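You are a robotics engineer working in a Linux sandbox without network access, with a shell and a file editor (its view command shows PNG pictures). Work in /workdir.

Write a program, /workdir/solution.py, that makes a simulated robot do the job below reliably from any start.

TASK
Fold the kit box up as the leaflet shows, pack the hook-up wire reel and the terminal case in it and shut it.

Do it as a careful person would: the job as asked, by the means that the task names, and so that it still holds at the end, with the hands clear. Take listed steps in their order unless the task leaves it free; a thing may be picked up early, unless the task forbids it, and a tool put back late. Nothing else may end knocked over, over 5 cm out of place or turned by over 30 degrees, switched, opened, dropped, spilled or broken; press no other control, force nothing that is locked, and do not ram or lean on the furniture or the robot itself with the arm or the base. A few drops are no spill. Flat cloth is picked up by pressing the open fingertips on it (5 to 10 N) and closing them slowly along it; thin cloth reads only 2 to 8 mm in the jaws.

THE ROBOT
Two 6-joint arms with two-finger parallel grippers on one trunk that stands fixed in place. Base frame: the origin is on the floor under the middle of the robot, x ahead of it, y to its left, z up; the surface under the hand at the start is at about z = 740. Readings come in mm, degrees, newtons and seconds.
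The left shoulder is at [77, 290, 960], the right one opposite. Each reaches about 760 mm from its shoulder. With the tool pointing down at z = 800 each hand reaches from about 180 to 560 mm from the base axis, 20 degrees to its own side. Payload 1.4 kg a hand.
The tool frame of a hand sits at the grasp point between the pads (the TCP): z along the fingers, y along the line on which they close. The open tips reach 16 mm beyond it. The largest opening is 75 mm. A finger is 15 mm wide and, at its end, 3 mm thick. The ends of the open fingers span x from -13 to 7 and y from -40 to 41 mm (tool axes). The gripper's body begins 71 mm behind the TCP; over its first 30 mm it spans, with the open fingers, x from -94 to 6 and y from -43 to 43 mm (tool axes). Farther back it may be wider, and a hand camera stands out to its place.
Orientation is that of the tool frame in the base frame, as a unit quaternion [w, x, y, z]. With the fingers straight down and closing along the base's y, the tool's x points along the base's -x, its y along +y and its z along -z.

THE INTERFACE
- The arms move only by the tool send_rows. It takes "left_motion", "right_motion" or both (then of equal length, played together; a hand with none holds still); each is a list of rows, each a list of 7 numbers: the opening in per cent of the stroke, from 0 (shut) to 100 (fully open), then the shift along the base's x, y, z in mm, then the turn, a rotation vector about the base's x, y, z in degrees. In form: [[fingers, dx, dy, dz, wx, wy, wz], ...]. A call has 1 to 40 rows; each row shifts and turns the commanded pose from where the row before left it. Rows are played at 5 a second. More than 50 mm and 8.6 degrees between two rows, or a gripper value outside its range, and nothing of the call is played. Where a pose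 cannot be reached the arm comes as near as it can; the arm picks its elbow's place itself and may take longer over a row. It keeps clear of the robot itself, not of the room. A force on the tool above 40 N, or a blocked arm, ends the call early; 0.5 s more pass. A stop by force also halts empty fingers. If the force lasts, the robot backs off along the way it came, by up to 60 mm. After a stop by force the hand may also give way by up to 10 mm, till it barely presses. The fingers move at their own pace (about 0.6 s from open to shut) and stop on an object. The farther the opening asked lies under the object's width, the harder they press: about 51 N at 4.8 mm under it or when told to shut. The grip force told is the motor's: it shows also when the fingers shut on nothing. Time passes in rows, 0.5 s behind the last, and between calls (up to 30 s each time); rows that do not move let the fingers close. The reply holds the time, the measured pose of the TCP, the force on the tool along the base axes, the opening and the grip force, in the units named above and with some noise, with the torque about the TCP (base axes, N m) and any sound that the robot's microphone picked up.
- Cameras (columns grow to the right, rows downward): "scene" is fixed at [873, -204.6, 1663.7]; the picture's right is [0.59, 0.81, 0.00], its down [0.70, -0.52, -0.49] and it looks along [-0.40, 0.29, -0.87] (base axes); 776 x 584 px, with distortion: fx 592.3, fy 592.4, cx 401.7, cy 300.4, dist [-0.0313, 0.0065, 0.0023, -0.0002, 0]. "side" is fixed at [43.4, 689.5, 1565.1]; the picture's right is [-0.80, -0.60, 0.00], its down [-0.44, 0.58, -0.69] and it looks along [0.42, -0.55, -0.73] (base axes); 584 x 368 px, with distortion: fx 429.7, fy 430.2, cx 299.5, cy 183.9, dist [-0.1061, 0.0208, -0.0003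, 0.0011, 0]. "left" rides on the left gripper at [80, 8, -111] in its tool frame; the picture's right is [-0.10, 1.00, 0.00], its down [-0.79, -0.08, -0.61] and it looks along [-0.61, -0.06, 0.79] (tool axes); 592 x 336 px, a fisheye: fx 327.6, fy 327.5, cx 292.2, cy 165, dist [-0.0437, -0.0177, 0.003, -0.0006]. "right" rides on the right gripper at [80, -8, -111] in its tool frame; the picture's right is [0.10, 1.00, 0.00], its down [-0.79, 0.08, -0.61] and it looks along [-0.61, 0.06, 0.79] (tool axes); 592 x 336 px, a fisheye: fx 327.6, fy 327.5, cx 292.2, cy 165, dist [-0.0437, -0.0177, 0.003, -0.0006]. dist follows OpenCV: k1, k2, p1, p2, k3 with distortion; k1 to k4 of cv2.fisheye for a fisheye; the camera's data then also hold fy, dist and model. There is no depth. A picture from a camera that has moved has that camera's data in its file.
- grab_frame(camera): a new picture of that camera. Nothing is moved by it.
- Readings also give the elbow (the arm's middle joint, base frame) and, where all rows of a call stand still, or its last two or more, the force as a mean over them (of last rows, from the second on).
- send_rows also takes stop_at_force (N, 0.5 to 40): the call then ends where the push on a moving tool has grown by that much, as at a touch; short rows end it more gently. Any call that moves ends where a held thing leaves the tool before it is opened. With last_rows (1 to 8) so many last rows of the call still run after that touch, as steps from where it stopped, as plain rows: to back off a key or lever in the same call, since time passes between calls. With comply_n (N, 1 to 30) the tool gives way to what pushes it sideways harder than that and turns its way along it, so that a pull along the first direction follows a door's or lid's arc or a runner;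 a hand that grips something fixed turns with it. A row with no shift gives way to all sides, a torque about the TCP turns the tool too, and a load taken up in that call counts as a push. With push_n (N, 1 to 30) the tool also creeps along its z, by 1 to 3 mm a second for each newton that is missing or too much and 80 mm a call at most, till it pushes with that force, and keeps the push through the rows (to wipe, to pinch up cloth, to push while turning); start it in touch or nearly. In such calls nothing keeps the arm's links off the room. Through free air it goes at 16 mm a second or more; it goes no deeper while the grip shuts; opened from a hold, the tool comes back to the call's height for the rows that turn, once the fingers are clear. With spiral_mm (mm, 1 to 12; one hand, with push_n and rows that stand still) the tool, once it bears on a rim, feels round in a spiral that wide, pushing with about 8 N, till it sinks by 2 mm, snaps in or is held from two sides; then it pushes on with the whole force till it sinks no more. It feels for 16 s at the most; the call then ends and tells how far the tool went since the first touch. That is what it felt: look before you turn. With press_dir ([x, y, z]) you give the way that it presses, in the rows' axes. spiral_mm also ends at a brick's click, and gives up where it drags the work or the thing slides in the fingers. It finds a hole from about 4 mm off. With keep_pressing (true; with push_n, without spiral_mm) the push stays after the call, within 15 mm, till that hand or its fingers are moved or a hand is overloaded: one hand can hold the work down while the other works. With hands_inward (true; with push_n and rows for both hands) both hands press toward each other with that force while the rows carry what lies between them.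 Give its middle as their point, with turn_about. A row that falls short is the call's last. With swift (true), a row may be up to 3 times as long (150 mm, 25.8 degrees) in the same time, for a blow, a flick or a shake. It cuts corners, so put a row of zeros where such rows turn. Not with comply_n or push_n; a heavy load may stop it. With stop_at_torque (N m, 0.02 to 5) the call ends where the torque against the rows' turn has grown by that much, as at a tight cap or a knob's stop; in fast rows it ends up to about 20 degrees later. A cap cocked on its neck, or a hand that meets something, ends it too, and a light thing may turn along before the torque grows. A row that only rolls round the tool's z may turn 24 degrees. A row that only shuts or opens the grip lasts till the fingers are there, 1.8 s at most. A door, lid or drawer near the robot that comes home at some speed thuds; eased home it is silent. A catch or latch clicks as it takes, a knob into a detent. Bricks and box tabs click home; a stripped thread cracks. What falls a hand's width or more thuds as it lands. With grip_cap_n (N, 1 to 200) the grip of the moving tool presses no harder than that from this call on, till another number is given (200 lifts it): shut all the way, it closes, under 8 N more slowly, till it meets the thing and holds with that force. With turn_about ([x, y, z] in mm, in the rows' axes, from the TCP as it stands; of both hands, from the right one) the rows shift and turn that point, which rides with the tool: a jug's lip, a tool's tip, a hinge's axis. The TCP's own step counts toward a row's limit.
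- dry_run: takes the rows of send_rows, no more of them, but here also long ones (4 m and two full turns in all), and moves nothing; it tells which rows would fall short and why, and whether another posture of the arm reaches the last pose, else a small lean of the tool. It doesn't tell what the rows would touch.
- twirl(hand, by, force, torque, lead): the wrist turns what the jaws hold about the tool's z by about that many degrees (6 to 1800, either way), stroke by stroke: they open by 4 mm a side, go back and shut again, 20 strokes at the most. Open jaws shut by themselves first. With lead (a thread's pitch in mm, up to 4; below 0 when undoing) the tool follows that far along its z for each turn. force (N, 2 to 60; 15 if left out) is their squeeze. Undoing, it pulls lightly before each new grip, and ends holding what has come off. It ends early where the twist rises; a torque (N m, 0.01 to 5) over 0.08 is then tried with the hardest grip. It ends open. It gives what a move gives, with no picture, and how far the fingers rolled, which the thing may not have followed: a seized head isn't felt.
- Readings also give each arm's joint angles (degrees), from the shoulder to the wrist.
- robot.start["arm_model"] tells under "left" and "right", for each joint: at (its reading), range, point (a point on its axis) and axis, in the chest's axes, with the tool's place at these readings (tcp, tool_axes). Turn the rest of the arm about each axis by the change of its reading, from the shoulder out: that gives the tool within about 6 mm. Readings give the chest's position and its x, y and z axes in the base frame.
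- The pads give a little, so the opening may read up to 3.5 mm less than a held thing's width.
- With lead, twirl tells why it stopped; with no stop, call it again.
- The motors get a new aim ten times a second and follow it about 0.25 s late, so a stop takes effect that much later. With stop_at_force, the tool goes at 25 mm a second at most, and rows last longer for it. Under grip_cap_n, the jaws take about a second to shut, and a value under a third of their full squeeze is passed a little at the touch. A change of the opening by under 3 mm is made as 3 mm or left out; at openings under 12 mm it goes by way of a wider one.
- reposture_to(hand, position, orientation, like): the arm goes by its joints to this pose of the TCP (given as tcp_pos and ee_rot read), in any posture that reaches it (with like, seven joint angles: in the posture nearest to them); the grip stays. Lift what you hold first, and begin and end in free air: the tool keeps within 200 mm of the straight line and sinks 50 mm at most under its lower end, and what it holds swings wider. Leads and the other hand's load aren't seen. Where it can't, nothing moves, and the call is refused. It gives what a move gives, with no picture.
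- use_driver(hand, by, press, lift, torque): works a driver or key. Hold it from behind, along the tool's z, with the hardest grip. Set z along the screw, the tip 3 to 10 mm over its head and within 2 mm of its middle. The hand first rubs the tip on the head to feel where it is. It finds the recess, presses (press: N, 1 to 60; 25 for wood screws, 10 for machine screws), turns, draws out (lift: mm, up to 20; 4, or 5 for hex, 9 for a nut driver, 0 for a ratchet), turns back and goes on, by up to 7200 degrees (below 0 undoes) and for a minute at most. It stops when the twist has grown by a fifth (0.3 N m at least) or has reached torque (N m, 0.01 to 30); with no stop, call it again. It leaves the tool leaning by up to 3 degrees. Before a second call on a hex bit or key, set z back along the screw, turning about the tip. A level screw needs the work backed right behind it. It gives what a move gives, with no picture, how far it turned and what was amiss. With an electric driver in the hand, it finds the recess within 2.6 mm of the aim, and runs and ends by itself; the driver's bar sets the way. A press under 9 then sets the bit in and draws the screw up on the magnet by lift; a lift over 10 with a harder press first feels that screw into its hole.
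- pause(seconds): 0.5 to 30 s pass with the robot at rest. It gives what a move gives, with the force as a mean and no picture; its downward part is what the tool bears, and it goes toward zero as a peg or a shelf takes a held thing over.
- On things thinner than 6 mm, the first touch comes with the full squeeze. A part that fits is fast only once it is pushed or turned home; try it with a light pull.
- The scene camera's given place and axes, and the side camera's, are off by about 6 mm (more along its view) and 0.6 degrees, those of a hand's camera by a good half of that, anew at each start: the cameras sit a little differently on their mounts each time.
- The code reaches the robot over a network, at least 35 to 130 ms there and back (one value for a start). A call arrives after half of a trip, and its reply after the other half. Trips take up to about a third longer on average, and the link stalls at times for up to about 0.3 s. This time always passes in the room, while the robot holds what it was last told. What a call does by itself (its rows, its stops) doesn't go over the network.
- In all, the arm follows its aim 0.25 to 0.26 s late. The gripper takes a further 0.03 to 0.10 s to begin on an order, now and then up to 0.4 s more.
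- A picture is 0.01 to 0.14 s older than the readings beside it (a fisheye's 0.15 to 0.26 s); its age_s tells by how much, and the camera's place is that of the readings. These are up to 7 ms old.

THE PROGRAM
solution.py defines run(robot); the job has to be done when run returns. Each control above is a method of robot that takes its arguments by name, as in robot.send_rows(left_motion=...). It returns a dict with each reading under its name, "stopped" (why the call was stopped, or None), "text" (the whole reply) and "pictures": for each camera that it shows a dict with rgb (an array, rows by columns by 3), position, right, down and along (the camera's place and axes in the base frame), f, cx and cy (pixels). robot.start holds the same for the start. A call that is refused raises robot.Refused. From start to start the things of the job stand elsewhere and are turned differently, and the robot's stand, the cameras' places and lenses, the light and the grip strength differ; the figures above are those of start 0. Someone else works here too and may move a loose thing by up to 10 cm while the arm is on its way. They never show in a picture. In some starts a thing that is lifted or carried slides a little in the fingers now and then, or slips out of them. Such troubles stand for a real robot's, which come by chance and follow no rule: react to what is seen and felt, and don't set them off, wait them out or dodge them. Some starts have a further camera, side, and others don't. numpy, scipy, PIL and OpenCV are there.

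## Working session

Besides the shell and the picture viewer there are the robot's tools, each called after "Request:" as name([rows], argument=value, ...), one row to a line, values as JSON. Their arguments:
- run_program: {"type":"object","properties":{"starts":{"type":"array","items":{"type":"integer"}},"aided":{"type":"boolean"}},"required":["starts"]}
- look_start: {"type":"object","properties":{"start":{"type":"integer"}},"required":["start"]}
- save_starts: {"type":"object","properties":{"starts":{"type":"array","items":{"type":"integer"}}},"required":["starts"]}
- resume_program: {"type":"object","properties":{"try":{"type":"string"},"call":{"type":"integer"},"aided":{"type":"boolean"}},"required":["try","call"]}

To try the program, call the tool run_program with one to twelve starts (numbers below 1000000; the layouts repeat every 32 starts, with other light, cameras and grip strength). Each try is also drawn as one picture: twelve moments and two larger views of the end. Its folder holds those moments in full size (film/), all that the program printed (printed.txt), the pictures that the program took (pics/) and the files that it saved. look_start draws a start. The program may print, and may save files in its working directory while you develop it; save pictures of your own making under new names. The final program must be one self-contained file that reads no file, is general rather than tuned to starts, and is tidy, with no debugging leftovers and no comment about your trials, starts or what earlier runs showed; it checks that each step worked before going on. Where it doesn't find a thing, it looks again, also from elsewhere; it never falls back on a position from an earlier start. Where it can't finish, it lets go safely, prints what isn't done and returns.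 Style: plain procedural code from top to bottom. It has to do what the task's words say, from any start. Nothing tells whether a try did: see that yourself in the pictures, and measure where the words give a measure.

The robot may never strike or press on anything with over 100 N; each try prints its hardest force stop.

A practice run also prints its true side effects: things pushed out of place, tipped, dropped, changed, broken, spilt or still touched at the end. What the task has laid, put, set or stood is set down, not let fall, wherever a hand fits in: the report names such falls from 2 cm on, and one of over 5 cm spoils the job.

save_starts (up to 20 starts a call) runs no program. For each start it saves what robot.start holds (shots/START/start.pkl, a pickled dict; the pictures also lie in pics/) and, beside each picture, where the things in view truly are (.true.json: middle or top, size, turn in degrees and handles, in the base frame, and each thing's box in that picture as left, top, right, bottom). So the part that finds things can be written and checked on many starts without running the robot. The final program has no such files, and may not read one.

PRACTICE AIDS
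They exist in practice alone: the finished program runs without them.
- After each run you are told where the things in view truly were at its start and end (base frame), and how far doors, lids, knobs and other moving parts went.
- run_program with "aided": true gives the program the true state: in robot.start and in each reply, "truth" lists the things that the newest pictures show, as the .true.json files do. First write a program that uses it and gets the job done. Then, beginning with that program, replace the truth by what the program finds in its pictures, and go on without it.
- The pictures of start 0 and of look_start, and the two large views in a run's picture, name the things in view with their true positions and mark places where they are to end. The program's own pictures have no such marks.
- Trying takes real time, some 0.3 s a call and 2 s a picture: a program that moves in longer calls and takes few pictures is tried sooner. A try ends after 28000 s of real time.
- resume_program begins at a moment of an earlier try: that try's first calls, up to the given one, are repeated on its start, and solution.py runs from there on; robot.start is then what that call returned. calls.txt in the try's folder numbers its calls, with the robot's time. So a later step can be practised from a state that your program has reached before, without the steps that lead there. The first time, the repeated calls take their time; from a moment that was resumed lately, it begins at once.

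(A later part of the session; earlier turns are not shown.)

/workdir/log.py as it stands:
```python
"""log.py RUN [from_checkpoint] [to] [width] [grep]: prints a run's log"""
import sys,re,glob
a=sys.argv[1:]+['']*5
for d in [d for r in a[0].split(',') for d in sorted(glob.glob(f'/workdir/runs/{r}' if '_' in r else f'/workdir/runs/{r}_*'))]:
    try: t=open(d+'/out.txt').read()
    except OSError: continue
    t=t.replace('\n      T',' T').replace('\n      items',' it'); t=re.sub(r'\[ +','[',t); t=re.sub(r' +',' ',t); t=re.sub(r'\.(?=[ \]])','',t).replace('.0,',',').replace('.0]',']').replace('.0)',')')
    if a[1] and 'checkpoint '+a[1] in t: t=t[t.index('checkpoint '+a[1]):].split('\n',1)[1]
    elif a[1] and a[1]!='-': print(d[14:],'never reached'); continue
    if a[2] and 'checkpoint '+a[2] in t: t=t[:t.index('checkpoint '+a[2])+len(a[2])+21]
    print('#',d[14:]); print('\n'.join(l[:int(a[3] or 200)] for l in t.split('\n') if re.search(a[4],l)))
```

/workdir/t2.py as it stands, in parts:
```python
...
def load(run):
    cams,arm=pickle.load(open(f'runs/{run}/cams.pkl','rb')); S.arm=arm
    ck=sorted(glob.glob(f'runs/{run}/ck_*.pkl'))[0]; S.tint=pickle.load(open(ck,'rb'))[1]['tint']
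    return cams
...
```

```bash
cd /workdir; cat > lg.sh <<'E'
#!/bin/bash
# lg.sh RUN from to width [drop-regex of look fields]
python3 /workdir/log.py "$1" "$2" "$3" 999 "$6" | sed -E "s/ (${5:-ls|rs|lfe|rfe|fw|wt|iw|lbe|rbe})=[-0-9.]+(~[0-9]+\/[-0-9.?]+)?//g; s/np.float64//g; s/(\.[0-9])[0-9]{4,}/\1/g" | cut -c1-${4:-250}
E
chmod +x lg.sh; ./lg.sh 061_start0,061_start5,061_start16 lock_front "" 250
```

```text
# 061_start0
[262] look l 136/259 off0.00 box [454.4 -16.9 -1.3] err [5.4 5.1 0.7]
[265] lifted l: tip[-32 82.7 70.4] lag[-4 1.2 -1.6] F[1.3 -0.3 -0.8] w2.2 T bw=-0.8 box=(369, -17, 787, 0, 1)
[268] under l: tip[-32.4 82.8 70.4] lag[-4.4 1.3 -1.6] F[0.1 -1.2 -1.2] w2.2 r: tip[209.5 -92.4 49.2] lag[0.5 -0.2 1.6] F[-0.9 0.1 0.6] w45.0 T box=(368, -17, 787, 0, 1)
[272] up l: tip[-30.4 79.3 22.1] lag[-2.4 -2.2 -1.9] F[0 0.2 14.2] w2.2 r: tip[31.5 -101.3 119.2] lag[-4.8 1.4 -0.2] F[2.1 -0.2 -0.3] w45.0 T l=9.9 rlw=4.4 box=(370, -20, 742, -1, 1)
[274] pinched l: tip[-30.9 79.5 22 ] lag[-2.9 -2 -2 ] F[0.6 -0.1 12.4] w2.2 r: tip[63.5 -103.4 127.9] lag[-0.2 -1.4 -5 ] F[0.4 1.3 -1 ] w2.2 T bw=86.8 l=4.5 lf=-1.3 rlw=-1.6 box=(367, -21, 743, -2, 1)
[277] look l 98/274 off0.00 box [367.6 -20.9 -3.8] err [6.6 -1.9 0.2] bw=86~2/84.7 l=0~2/5.3 rlw=-0~0/-3.0 lf=0~0/-1.3
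== checkpoint raise_back call 277 t=507.5 cpu=36
[280] both l: tip[66.8 100.1 130.9] lag[-1.4 -1.9 -1.9] F[0.7 1.1 0.5] w2.2 r: tip[70.8 -94.4 127.3] lag[-6.2 -2.1 -5.5] F[-1.2 0 0.6] w2.2 T bw=83.7 l=5.7 rlw=-2.8 box=(357, -20, 743, -3, 1)
[282] creased l: tip[33.5 97.6 102.3] lag[-0.5 -4.4 0.1] F[2.3 -2.5 3.9] w2.2 r: tip[33.1 -101.5 97.7] lag[-0.9 0.5 -4.5] F[0.4 2.5 0.9] w2.2 T bw=52.4 l=81.1 box=(353, -20, 741, -6, 0)
[288] rest l: tip[88.5 98.6 122.8] lag[-0.1 -3.4 1.6] F[-0.8 -0.6 1 ] w2.2 r: tip[90.1 -44.6 107.5] lag[0.2 -2.4 -2.3] F[-0.3 -1.7 -0.1] w2.2 T bw=47.9 l=46.2 rlw=0.1 box=(361, -21, 745, -4, 2)
[290] twisted l: tip[73.4 68.9 121 ] lag[3.5 8.3 1.7] F[-1.2 5.4 -0.2] w2.2 r: tip[89.9 -44.3 105 ] lag[0 -2.2 -4.8] F[0.1 -3.2 0.4] w2.2 T llw=132.7 l=47.8 lf=-7.5 box=(361, -22, 744, -4, 1)
[295] regrip l: tip[79.5 99.4 106.8] lag[-1.9 -0.6 -2.1] F[2.2 1.6 -0.2] w45.0 r: tip[86.9 -43.8 103.8] lag[-3 -1.7 -6 ] F[0.2 -0.3 0.2] w2.2 T llw=77.8 l=46.4 lf=-1.4 box=(356, -19, 743, -4, 1)
[297] swept l: tip[75.1 50 106.3] lag[-7.3 -4 -2.7] F[-2.6 0.8 0.2] w42.2 r: tip[85.7 -40.8 104.5] lag[-4.2 1.4 -5.3] F[1.6 -1.5 0.7] w2.2 T llw=130.0 box=(355, -15, 743, -4, 1)
[299] !! ['stopped in row 2 (left hand): the held thing left the tool; the commanded pose is now the measured one']
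[302] squeezed {-1: [(42.1), 0, 0], 1: [(45.8), 12, 1.5]} 1.1 l: tip[84.6 45.1 110 ] lag[-0.1 -0.7 0.7] F[0.3 1.4 1.4] w11.8 r: tip[88.6 -42.3 107.3] lag[-1.2 -0.1 -2.5] F[0.5 -0.3 -2.2] w2.2 T llw=166.8 l=45.6 box=(359, -18, 744, -4, 2)
[306] twisted l: tip[85.2 43.6 108.7] lag[0.6 -2.2 -0.6] F[0 -0.6 1.2] w12.1 r: tip[71.6 -51.5 118.9] lag[1.7 9.1 -0.3] F[-2 -0 -0.1] w2.2 T l=48.7 rlw=134.4 box=(362, -22, 744, 0, 2)
[311] regrip l: tip[86 44.3 107.9] lag[1.4 -1.5 -1.4] F[-0.9 0.1 -0.2] w12.1 r: tip[80.6 -99.8 107.8] lag[-0.8 0.2 -1.1] F[1.8 -0.8 -1.2] w44.0 T bw=47.1 l=47.3 rlw=78.8 box=(361, -26, 743, 0, 1)
[313] swept l: tip[78.8 39.7 106.2] lag[-5.9 -6.1 -3 ] F[-0.4 -0 0.1] w12.1 r: tip[84 -50.6 110.4] lag[1.6 3.4 1.3] F[-1 0.3 0.8] w44.0 T l=46.2 box=(355, -38, 742, 6, 0)
[317] squeezed {-1: [(45.0), 12, 1.5], 1: [(45.8), 12, 1.5]} 50.7 l: tip[82.4 43.5 105.4] lag[-2.2 -2.3 -3.8] F[-1.4 0.4 0.7] w11.8 r: tip[86.7 -47.1 110.8] lag[2.1 -2 1.5] F[-1.4 -1.4 0.6] w35.6 T l=47.2 box=(360, -37, 742, 6, 0)
[318] SETBACK the wing hasn't gone into the jaws ['fold_wings:701', 'squeeze_wing:675', 'check:37'] T 
FAILED GiveUp('it went wrong too often') ['attempt:838'] T bw=43.6 llw=98.7 l=43.0 lf=-1.3 rlw=78.3 box=(320, 66, 741, 28, 0)

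# 061_start5
[244] look l 149/252 off0.00 box [455.7 -41.2 -0.8] err [-0.3 1.8 0.2]
[247] lifted l: tip[-31.1 86.7 72.8] lag[-3.1 5.2 0.8] F[0.1 -1 0 ] w2.0 T box=(374, -11, 790, 0, 1)
[250] under l: tip[-31.4 86.8 73 ] lag[-3.4 5.3 1 ] F[1.1 -0.5 -1.1] w2.0 r: tip[208.2 -92.7 47.2] lag[-0.8 -0.4 -0.5] F[-0.5 0.6 0.3] w46.9 T bw=-0.8
[254] up l: tip[-28.7 82.1 23.3] lag[-0.7 0.6 -0.7] F[0.8 0.7 12.9] w2.0 r: tip[32.4 -102 118.8] lag[-3.8 0.7 -0.6] F[2.1 -0.2 -1.4] w43.9 T bw=90.5 l=10.9 rlw=4.8 box=(377, -15, 743, -1, 1)
[256] !! ['the left forearm leant on something, up to 7 N']
[256] pinched l: tip[-29.9 82.4 23.4] lag[-1.9 0.9 -0.6] F[1 -0.5 13.3] w2.0 r: tip[64.4 -104.1 126.6] lag[0.8 -2.1 -6.3] F[0.4 0.8 -0.1] w2.0 T l=3.6 lf=-0.9 rlw=-1.7 box=(373, -16, 744, -2, 2)
[259] look l 85/263 off0.00 box [368.4 -17.6 -4.5] err [1.4 -3.6 -1.5] bw=87~2/85.0 l=1~2/5.2 rlw=-0~0/-3.3
== checkpoint raise_back call 259 t=498.6 cpu=32
[262] both l: tip[67.9 103.3 131.8] lag[-0.4 1.3 -1.1] F[-1.2 -0.1 0.3] w2.0 r: tip[72.4 -97.3 126 ] lag[-5.2 -2.9 -6.8] F[-0.3 0.2 1.7] w2.0 T bw=83.6 l=5.9 rlw=-4.0 box=(364, -14, 744, -4, 2)
[264] creased l: tip[33.8 102.2 102.4] lag[-0.2 0.2 0.2] F[0.6 -1.3 3 ] w2.0 r: tip[33.7 -101.3 96.6] lag[-0.3 0.7 -5.6] F[0.1 1.6 1.6] w2.0 T bw=51.8 llw=1.9 l=81.6 rlw=-3.3 box=(359, -10, 741, -7, 0)
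[270] rest l: tip[87 101.2 122.6] lag[-1.7 -0.8 1.3] F[-2.5 -0.6 0.1] w2.0 r: tip[88.1 -47.7 106.3] lag[-1.7 -0.3 -3.5] F[-1.1 0.6 0 ] w2.0 T bw=48.7 llw=-0.0 l=45.8 rlw=-0.7 box=(364, -16, 745, -5, 2)
[272] twisted l: tip[73.6 66.7 122 ] lag[3.7 6.1 2.7] F[-2.3 4.4 2.3] w2.3 r: tip[91.3 -49.6 105.2] lag[1.5 -2.3 -4.6] F[1 -2.9 -0.5] w2.0 T llw=133.0 l=48.6 lf=-7.4 box=(368, -19, 745, -4, 2)
[277] regrip l: tip[80.3 101 107.4] lag[-1.1 1 -1.6] F[1.3 1.2 -2.2] w44.2 r: tip[88.3 -48.1 104.1] lag[-1.6 -0.7 -5.7] F[0.2 -0.2 0.6] w2.0 T llw=78.1 l=46.1 lf=-1.4 box=(364, -16, 744, -5, 1)
[279] swept l: tip[85.1 56.7 110.5] lag[2.7 2.7 1.5] F[-1.4 2.6 0.8] w44.2 r: tip[85.9 -47.4 104.1] lag[-3.9 0 -5.7] F[-0.3 -3 0.6] w2.0 T llw=146.5 l=45.4 box=(359, -14, 744, -4, 1)
[283] squeezed {-1: [(47.3), 0, 0], 1: [(51.7), 12, 1.5]} 1.6 l: tip[80.9 52.5 109.8] lag[-3.8 0.7 0.5] F[-1.8 -0.8 -0.3] w13.5 r: tip[86.6 -47.6 104.2] lag[-3.3 -0.2 -5.6] F[-0.1 0.2 0 ] w2.0 T bw=47.9 llw=162.2 box=(361, -15, 744, -4, 2)
[287] twisted l: tip[83.3 52.2 112.7] lag[-1.4 0.5 3.5] F[-0.3 -1.7 -0.2] w13.5 r: tip[71.6 -50.2 118.9] lag[1.7 10.4 -0.4] F[-3.4 -1.2 1 ] w2.0 T llw=160.7 l=48.3 rlw=134.4 box=(369, -16, 745, 0, 2)
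[292] regrip l: tip[86 52.2 112.5] lag[1.4 0.5 3.3] F[-0.2 -0 0.2] w13.5 r: tip[81.4 -100.1 108.1] lag[-0 -0.1 -0.9] F[1.5 -0.4 -0.3] w44.9 T l=46.4 rlw=78.9 box=(372, -18, 744, -1, 1)
[294] swept l: tip[78.4 47.7 111.9] lag[-6.2 -4.1 2.6] F[0 -0.2 -0.3] w13.5 r: tip[86.2 -49.5 112.2] lag[3.8 4.5 3.2] F[-0.2 -0.7 0.1] w42.2 T l=44.5 box=(363, -33, 743, 5, 1)
[298] squeezed {-1: [(44.3), 12, 1.5], 1: [(51.7), 12, 1.5]} 51.7 l: tip[82.4 51.3 110 ] lag[-2.2 -0.5 0.8] F[-1.4 -0.3 -0.3] w13.5 r: tip[87.1 -45.1 110.2] lag[2.4 -0.8 1 ] F[-0.8 -1 1.3] w35.0 T llw=159.9 l=46.7 rlw=74.9 box=(370, -26, 742, 3, 1)
[299] SETBACK the wing hasn't gone into the jaws ['fold_wings:701', 'squeeze_wing:675', 'check:37'] T 
FAILED GiveUp('it went wrong too often') ['attempt:838'] T bw=43.9 llw=94.9 l=42.3 lf=-1.3 rlw=74.9 box=(342, 67, 741, 40, 0)

# 061_start16
[288] look l 137/252 off0.00 box [454.2 -11.6 -1.3] err [-7.8 -1.6 -0.3]
[291] lifted l: tip[-31.1 83.5 71 ] lag[-3.1 2 -1 ] F[1.9 -0.5 -0.3] w2.1 T bw=-0.8 box=(382, -6, 789, -1, 1)
[294] under l: tip[-31.5 83.7 70.9] lag[-3.5 2.2 -1.1] F[0.9 -0.3 -0.7] w2.1 r: tip[209.1 -91.2 49.5] lag[0.1 1.1 1.8] F[0.1 -0.2 -0.3] w45.1 T 
[298] up l: tip[-29.9 81.6 22 ] lag[-1.9 0.1 -2 ] F[1.4 -0.5 12.1] w2.1 r: tip[31.3 -101.7 116.6] lag[-5 1.1 -2.8] F[2.2 -0.8 0.5] w45.1 T l=9.8 rlw=4.7 box=(382, -9, 743, -1, 1)
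[300] !! ['the left forearm leant on something, up to 5 N']
[300] pinched l: tip[-30.4 81.5 21.9] lag[-2.4 0 -2.1] F[-0.2 0 12.8] w2.1 r: tip[62.5 -103.6 126.2] lag[-1.2 -1.6 -6.6] F[-0.7 1.1 0.1] w2.1 T l=4.0 lf=-1.3 rlw=-2.2 box=(380, -10, 744, -2, 2)
[303] look l 83/273 off0.00 box [366.9 -15 -4.1] err [-7.1 -7 -0.1] bw=85~2/85.3 l=2~2/5.0 rlw=-0~0/-3.7 lf=0~0/-1.3
== checkpoint raise_back call 303 t=586.0 cpu=38
[306] both l: tip[66.1 101.7 131.8] lag[-2.2 -0.3 -1.1] F[-1 -0.2 1.8] w2.1 r: tip[72 -94.6 126 ] lag[-6.4 -2.3 -6.9] F[-0.9 -0.8 1.2] w2.1 T bw=84.2 llw=-1.1 l=5.6 box=(369, -9, 744, -3, 2)
[308] creased l: tip[32.4 99.1 101.9] lag[-1.6 -2.9 -0.3] F[0.9 -2.9 2.8] w2.1 r: tip[32.2 -101.8 95.9] lag[-1.8 0.2 -6.3] F[-0.5 2.8 2.8] w2.1 T bw=53.5 llw=1.0 l=80.1 box=(364, -7, 741, -6, 0)
[314] rest l: tip[88.7 100.8 122.8] lag[-0 -1.2 1.6] F[-1.1 0.5 0.6] w2.1 r: tip[89.3 -47.2 106.3] lag[-0.5 -0.3 -3.5] F[1 -0.1 -0.3] w2.1 T bw=49.0 llw=-0.3 l=45.9 rlw=-0.9 box=(372, -8, 745, -4, 2)
[316] twisted l: tip[74.8 69.2 123.3] lag[5 8.6 4 ] F[-2 5.4 0.2] w2.1 r: tip[90.4 -49.2 105.2] lag[0.5 -2.3 -4.6] F[0.7 -3.4 0.5] w2.1 T llw=132.7 l=47.2 lf=-7.8 box=(374, -10, 744, -4, 2)
[321] regrip l: tip[78.4 100.4 108.9] lag[-3 0.4 -0.1] F[1.6 -0.1 -1.5] w45.1 r: tip[84.8 -47.5 103.3] lag[-5.1 -0.6 -6.5] F[-0.1 -0.6 -0.3] w2.1 T llw=77.9 l=45.1 lf=-1.4 box=(366, -7, 743, -4, 1)
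[323] swept l: tip[81.6 52.4 111.3] lag[-0.8 -1.6 2.3] F[0.1 0.9 -0.1] w42.3 r: tip[84.3 -46.1 103.4] lag[-5.6 0.7 -6.4] F[0.7 -1.7 0.3] w2.1 T llw=146.7 box=(364, -5, 743, -4, 1)
[327] squeezed {-1: [(46.8), 0, 0], 1: [(48.6), 12, 1.5]} 0.9 l: tip[81.2 49.3 107.9] lag[-3.4 0.7 -1.3] F[-1.7 0.5 0.9] w13.3 r: tip[86 -46.4 102.2] lag[-3.9 0.5 -7.6] F[0.2 -1 0 ] w2.1 T bw=46.8 llw=165.1 l=47.7 box=(366, -6, 744, -4, 2)
[328] SETBACK the wing hasn't gone into the jaws ['fold_wings:696', 'squeeze_wing:675', 'check:37'] T 
FAILED GiveUp('it went wrong too often') ['attempt:838'] T bw=44.0 llw=95.8 l=41.6 lf=-1.3 box=(323, 91, 741, 31, 0)
```

```bash
cd /workdir; python3 - <<'E'
import pickle,glob,cv2,numpy as np
from t2 import *
def scene(run,tags):
    out=[]
    for c in load(run):
        if c['cam']['hand'] is None and any(t==c['n'] for t in tags): out.append(c)
    return out
E
ls runs/061_start5/pics | grep scene.png | tr '\n' ' ' | cut -c1-600; echo; grep -n "" runs/061_start5/calls.txt | sed -n 250,258p | cut -c1-200; ./lg.sh 061_start27 fold_earLf "" 230 'bw|rbe|lbe' | head -60
```

```text
000_scene.png 094_scene.png 102_scene.png 114_scene.png 134_scene.png 142_scene.png 153_scene.png 166_scene.png 182_scene.png 207_scene.png 222_scene.png 237_scene.png 248_scene.png 250_scene.png 252_scene.png 254_scene.png 256_scene.png 260_scene.png 263_scene.png 265_scene.png 272_scene.png 283_scene.png 286_scene.png 290_scene.png 292_scene.png 298_scene.png 300_scene.png 306_scene.png 308_scene.png 313_scene.png 315_scene.png 319_scene.png 323_scene.png 328_scene.png 330_scene.png 334_scene.png 335_scene.png 338_scene.png 

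250:250 483.8 s send_rows
251:251 483.9 s grab_frame
252:252 486.4 s send_rows
253:253 487.8 s send_rows
254:254 492.8 s send_rows
255:255 492.9 s grab_frame
256:256 495.0 s send_rows
257:257 495.1 s grab_frame
258:258 498.6 s send_rows
# 061_start27
[271] look r 97/227 off0.00 box [427 -13.4 1.3] err [-10 -0.4 0.3] ls=86~0/83.7 rs=86~0/84.1 rfe=90~0/83.0
[274] tipped r: tip[-52.9 -79.5 26.8] lag[5.2 3.1 -1 ] F[0.7 0.9 10.9] w2.1 T fw=45.2 lfe=88.2 ls=83.6 rfe=82.2 box=(420, -13, 789, 0, 45)
[279] look r 153/297 off0.00 box [452.8 -14.2 -0.7] err [-7.2 -0.2 0.3] ls=86~0/83.6 rs=86~0/84.1 lfe=90~0/88.2 rfe=90~0/82.2 fw=19~1/19.7
== checkpoint tip_tray call 279 t=496.1 cpu=36
[284] (88, 8, 8, 2.7, 26) l: tip[-79.6 22.5 76.5] lag[-2.6 0.5 -4.8] F[-2.9 0.5 0.3] w26.2 T fw=90.6 iw=5.1 lfe=90.6 rfe=90.6 rs=82.4 wt=6.3 box=(461, -14, 741, -1, 0)
[286] (90, 35, 12, 4.2) l: tip[-72 22.1 66.8] lag[-2.7 0.1 -3.3] F[-4.8 1.2 4.6] w52.2 T fw=92.3 iw=12.8 lfe=109.6 rfe=106.6 wt=33.9
[288] (90, 68, 19, 4.2, 52, 3) l: tip[-63.9 20.5 53.2] lag[-3.9 -1.5 3.4] F[-4.3 1.8 8.8] w52.2 T iw=17.5 lfe=106.7 rfe=104.9 wt=60.2
[290] back 0 l: tip[-62 21.6 50.3] lag[-5.8 -0.4 11 ] F[-5.6 3.6 15.1] w52.2 T iw=36.4 lfe=105.4 rfe=104.2 rs=83.3 wt=53.7
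[292] back 12 l: tip[-63.8 19 50.5] lag[4.3 -3 11.1] F[-0.2 0.9 10.7] w52.4 T wt=54.7
[294] back -2 l: tip[-61.7 21.4 49.5] lag[-7.5 -0.6 10.2] F[-5.3 3.2 15.5] w52.2 T fw=91.6 iw=37.7 ls=84.3 rs=84.2 wt=55.5
[296] back 18 l: tip[-64.3 18.8 48.8] lag[9.8 -3.2 9.5] F[1.1 0.7 8.8] w52.7 T wt=56.5
[298] back 0 l: tip[-62.1 21.3 47.9] lag[-5.9 -0.7 8.6] F[-5.1 3.2 14 ] w52.2 T iw=39.9 ls=85.3 rs=85.2
[300] back 18 l: tip[-64.5 18.8 47.8] lag[9.6 -3.2 8.5] F[2.4 1.4 7.3] w52.7 T rfe=103.5 wt=57.6
[302] back 0 l: tip[-62.2 21.4 46.9] lag[-6.1 -0.6 7.6] F[-4.3 3.1 12.3] w52.2 T iw=41.5 lfe=104.7 ls=86.2 rs=86.0
[304] down l: tip[-65.7 21.1 23.6] lag[-5.3 -0.9 -2.9] F[1.3 0.4 4 ] w40.0 T fw=88.5 iw=54.5 lfe=89.5 ls=90.0 rfe=89.5 rs=90.0 wt=97.2
[308] deep l: tip[-58 26.2 13.5] lag[-7.5 4.2 -0.5] F[-0.3 0.1 2.7] w35.2 T fw=89.4 iw=49.7 lfe=90.3 box=(457, -13, 741, 0, 0)
[311] squeezed l: tip[-59.3 22.8 13 ] lag[3.7 0.8 -1 ] F[1.5 -1.2 -1.5] w9.0 T iw=107.6 lfe=89.6 ls=88.4 rs=88.4 wt=72.6 box=(467, -17, 742, -1, 0)
[313] !! ['heard: click, click', 'stopped in row 10 (left hand): the force on the tool passed its limit at 40 N (the readings are from after the stop); the commanded pose is now the measured one']
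[313] SETBACK stopped in row 10 (left hand): the force on the tool passed its limit at 40 N (the readings are from after the stop); the commanded pose is now the measured one ['lock_front:561', 'roll_front:540', 'move:344'] T iw=9
[319] look l 192/264 off0.05 box [456.3 -16.2 -1.1] err [-9.7 -1.2 -0.1] ls=86~0/88.8 rs=86~0/88.8 fw=60~5/89.5 wt=0~5/80.9 iw=0~5/98.2
[320] look r 196/257 off0.04 box [455.8 -16.8 -1.2] err [-10.2 -1.8 -0.2] ls=86~0/88.8 rs=86~0/88.8 fw=60~5/89.5 wt=0~5/80.9 iw=0~5/98.2
[325] (88, 8, 8, 2.7, 26) l: tip[-63.3 23.3 86.4] lag[13.6 1.3 5.1] F[-0.6 -0.1 -0.8] w26.0 T iw=98.2 box=(466, -15, 741, -1, 0)
[327] (90, 35, 12, 4.2) l: tip[-62.7 29.4 64 ] lag[6.6 7.4 -6.1] F[-1.6 0.6 0.2] w51.8 T 
[329] (90, 68, 19, 4.2, 52, 3) l: tip[-78.8 37 29 ] lag[-18.8 15 -20.8] F[-2 0.3 0.5] w51.8 T 
[331] back 0 l: tip[-79 37.2 18.7] lag[-22.8 15.2 -20.6] F[-0.2 0.1 0.7] w51.8 T 
[333] down l: tip[-77.5 33.3 14.3] lag[-17.1 11.3 -12.3] F[1.3 -0.1 2.4] w40.7 T 
[337] deep l: tip[-57 27.3 7.4] lag[-6.5 5.3 -6.6] F[0.2 0.7 0.9] w37.5 T box=(461, -16, 741, 0, 0)
[340] squeezed l: tip[-64.3 25.7 10.9] lag[-1.3 3.7 -3.1] F[0.9 -0.3 -0.9] w9.2 T wt=81.8 box=(466, -17, 742, -1, 0)
[342] down T 
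[347] look l 107/144 off0.00 box [458 -22.8 -1.3] err [-8 -5.8 -0.3] ls=88~1/88.8 rs=87~1/88.8 lfe=90~3/89.6 rfe=90~3/89.6 fw=90~3/89.5 wt=77~3/81.6 iw=103~3/97.5
[349] pressed T iw=88.4 ls=89.3 rs=89.3 wt=90.7 box=(466, -17, 741, -1, 0)
[352] look l 90/125 off0.00 box [458.8 -21.2 -1.4] err [-7.2 -4.2 -0.4] ls=88~1/89.4 rs=87~1/89.4 lfe=90~3/89.6 rfe=90~3/89.6 fw=90~3/89.4 wt=77~3/90.9 iw=103~3/88.2
[354] pressed T fw=90.5 iw=86.7 lfe=90.3 rfe=90.2 wt=92.4 box=(466, -17, 742, -1, 0)
[357] look l 84/117 off0.00 box [459.1 -21.6 -1.5] err [-6.9 -4.6 -0.5] ls=88~1/89.6 rs=87~1/89.6 lfe=90~3/89.6 rfe=90~3/89.6 fw=90~2/89.4 wt=77~3/92.6 iw=103~3/86.5
[359] pressed T fw=89.7 wt=94.2
[362] look l 114/168 off0.00 box [456.7 -21.6 -1.5] err [-8.3 -5.6 -0.5] ls=88~1/89.8 rs=87~0/89.8 lfe=90~3/89.6 rfe=90~3/89.6 fw=90~2/89.4 wt=77~3/94.1 iw=103~3/85.1
[362] SETBACK the tabs haven't clicked home ['lock_front:571', 'check:37'] T iw=85.1 lfe=89.6 box=(465, -16, 742, -1, 0)
[367] look l 201/271 off0.00 box [454.1 -17.5 -1.2] err [-10.9 -1.5 -0.2] ls=88~1/89.8 rs=87~0/89.8 lfe=88~1/89.6 rfe=89~1/89.6 fw=94~2/89.4 wt=75~4/94.1 iw=77~4/85.1
[368] look r 216/322 off0.00 box [454.2 -17.8 -1.4] err [-10.8 -1.8 -0.4] ls=88~1/89.8 rs=88~0/89.8 lfe=87~1/89.6 rfe=88~1/89.6 fw=95~1/89.4 wt=76~4/94.1 iw=78~4/85.1
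[373] (88, 8, 8, 2.7, 26) l: tip[-51.2 20.4 53.2] lag[5 -1.6 28.7] F[1.5 3.1 12.2] w26.0 T box=(465, -17, 741, -1, 0)
[375] (90, 35, 12, 4.2) l: tip[-82.6 25.1 25 ] lag[-13.4 3.1 1.1] F[2.6 -0.7 2 ] w51.8 T iw=86.2 box=(465, -16, 741, -1, 0)
[377] (90, 68, 19, 4.2, 52, 3) l: tip[-82.8 25.2 23.6] lag[-10.7 3.2 -0.3] F[3.2 -0.3 1.6] w51.8 T wt=93.5
[379] back 0 l: tip[-79.3 33.7 17.3] lag[-23.1 11.7 -22 ] F[1.8 -1.4 -0.8] w51.8 T 
[381] down l: tip[-78.1 32.5 14.1] lag[-17.7 10.5 -12.4] F[0.2 1.5 2.1] w40.2 T box=(464, -16, 741, -1, 0)
[385] deep l: tip[-58.1 28.1 5.5] lag[-7.6 6.1 -8.5] F[-0.8 1.6 1.6] w37.0 T wt=92.4 box=(458, -16, 741, 0, 0)
[388] squeezed l: tip[-65.4 26.9 9.8] lag[-2.4 4.9 -4.2] F[0.3 -1.1 -0.4] w9.0 T iw=88.8 box=(463, -19, 745, -1, 1)
[390] down T fw=90.4 box=(459, -16, 741, -1, 0)
[395] look l 104/142 off0.00 box [457.3 -23 -1.5] err [-7.7 -6 -0.5] ls=89~1/89.7 rs=88~1/89.7 lfe=90~3/89.6 rfe=90~3/89.6 fw=90~3/89.4 wt=77~3/90.4 iw=103~3/88.7
[397] pressed T iw=85.0 wt=94.1 box=(465, -17, 741, -1, 0)
[400] look l 88/123 off0.00 box [458.2 -21.8 -1.6] err [-5.8 -4.8 -0.6] ls=89~1/89.8 rs=88~1/89.8 lfe=90~3/89.6 rfe=90~3/89.6 fw=90~3/89.4 wt=77~3/94.0 iw=103~3/85.1
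[402] pressed T fw=89.5 wt=94.8 box=(464, -17, 741, -1, 0)
[405] look l 82/117 off0.00 box [457.7 -22.1 -1.8] err [-6.3 -5.1 -0.8] ls=89~1/89.8 rs=88~1/89.8 lfe=90~3/89.6 rfe=90~3/89.6 fw=90~3/89.4 wt=77~3/94.7 iw=103~3/84.4
[407] pressed T iw=84.3
[410] look l 112/165 off0.00 box [456 -21.9 -1.8] err [-7 -5.9 -0.8] ls=89~1/89.8 rs=88~0/89.8 lfe=90~3/89.6 rfe=90~3/89.6 fw=90~3/89.4 wt=77~3/94.8 iw=103~3/84.3
[410] SETBACK the tabs haven't clicked home ['lock_front:571', 'check:37'] T box=(463, -16, 742, -1, 0)
FAILED GiveUp('it went wrong too often') ['attempt:838'] T fw=89.4 iw=84.3 lfe=89.6 ls=89.8 rfe=89.6 rs=89.8 wt=94.8 box=(463, -16, 742, -1, 0)
```

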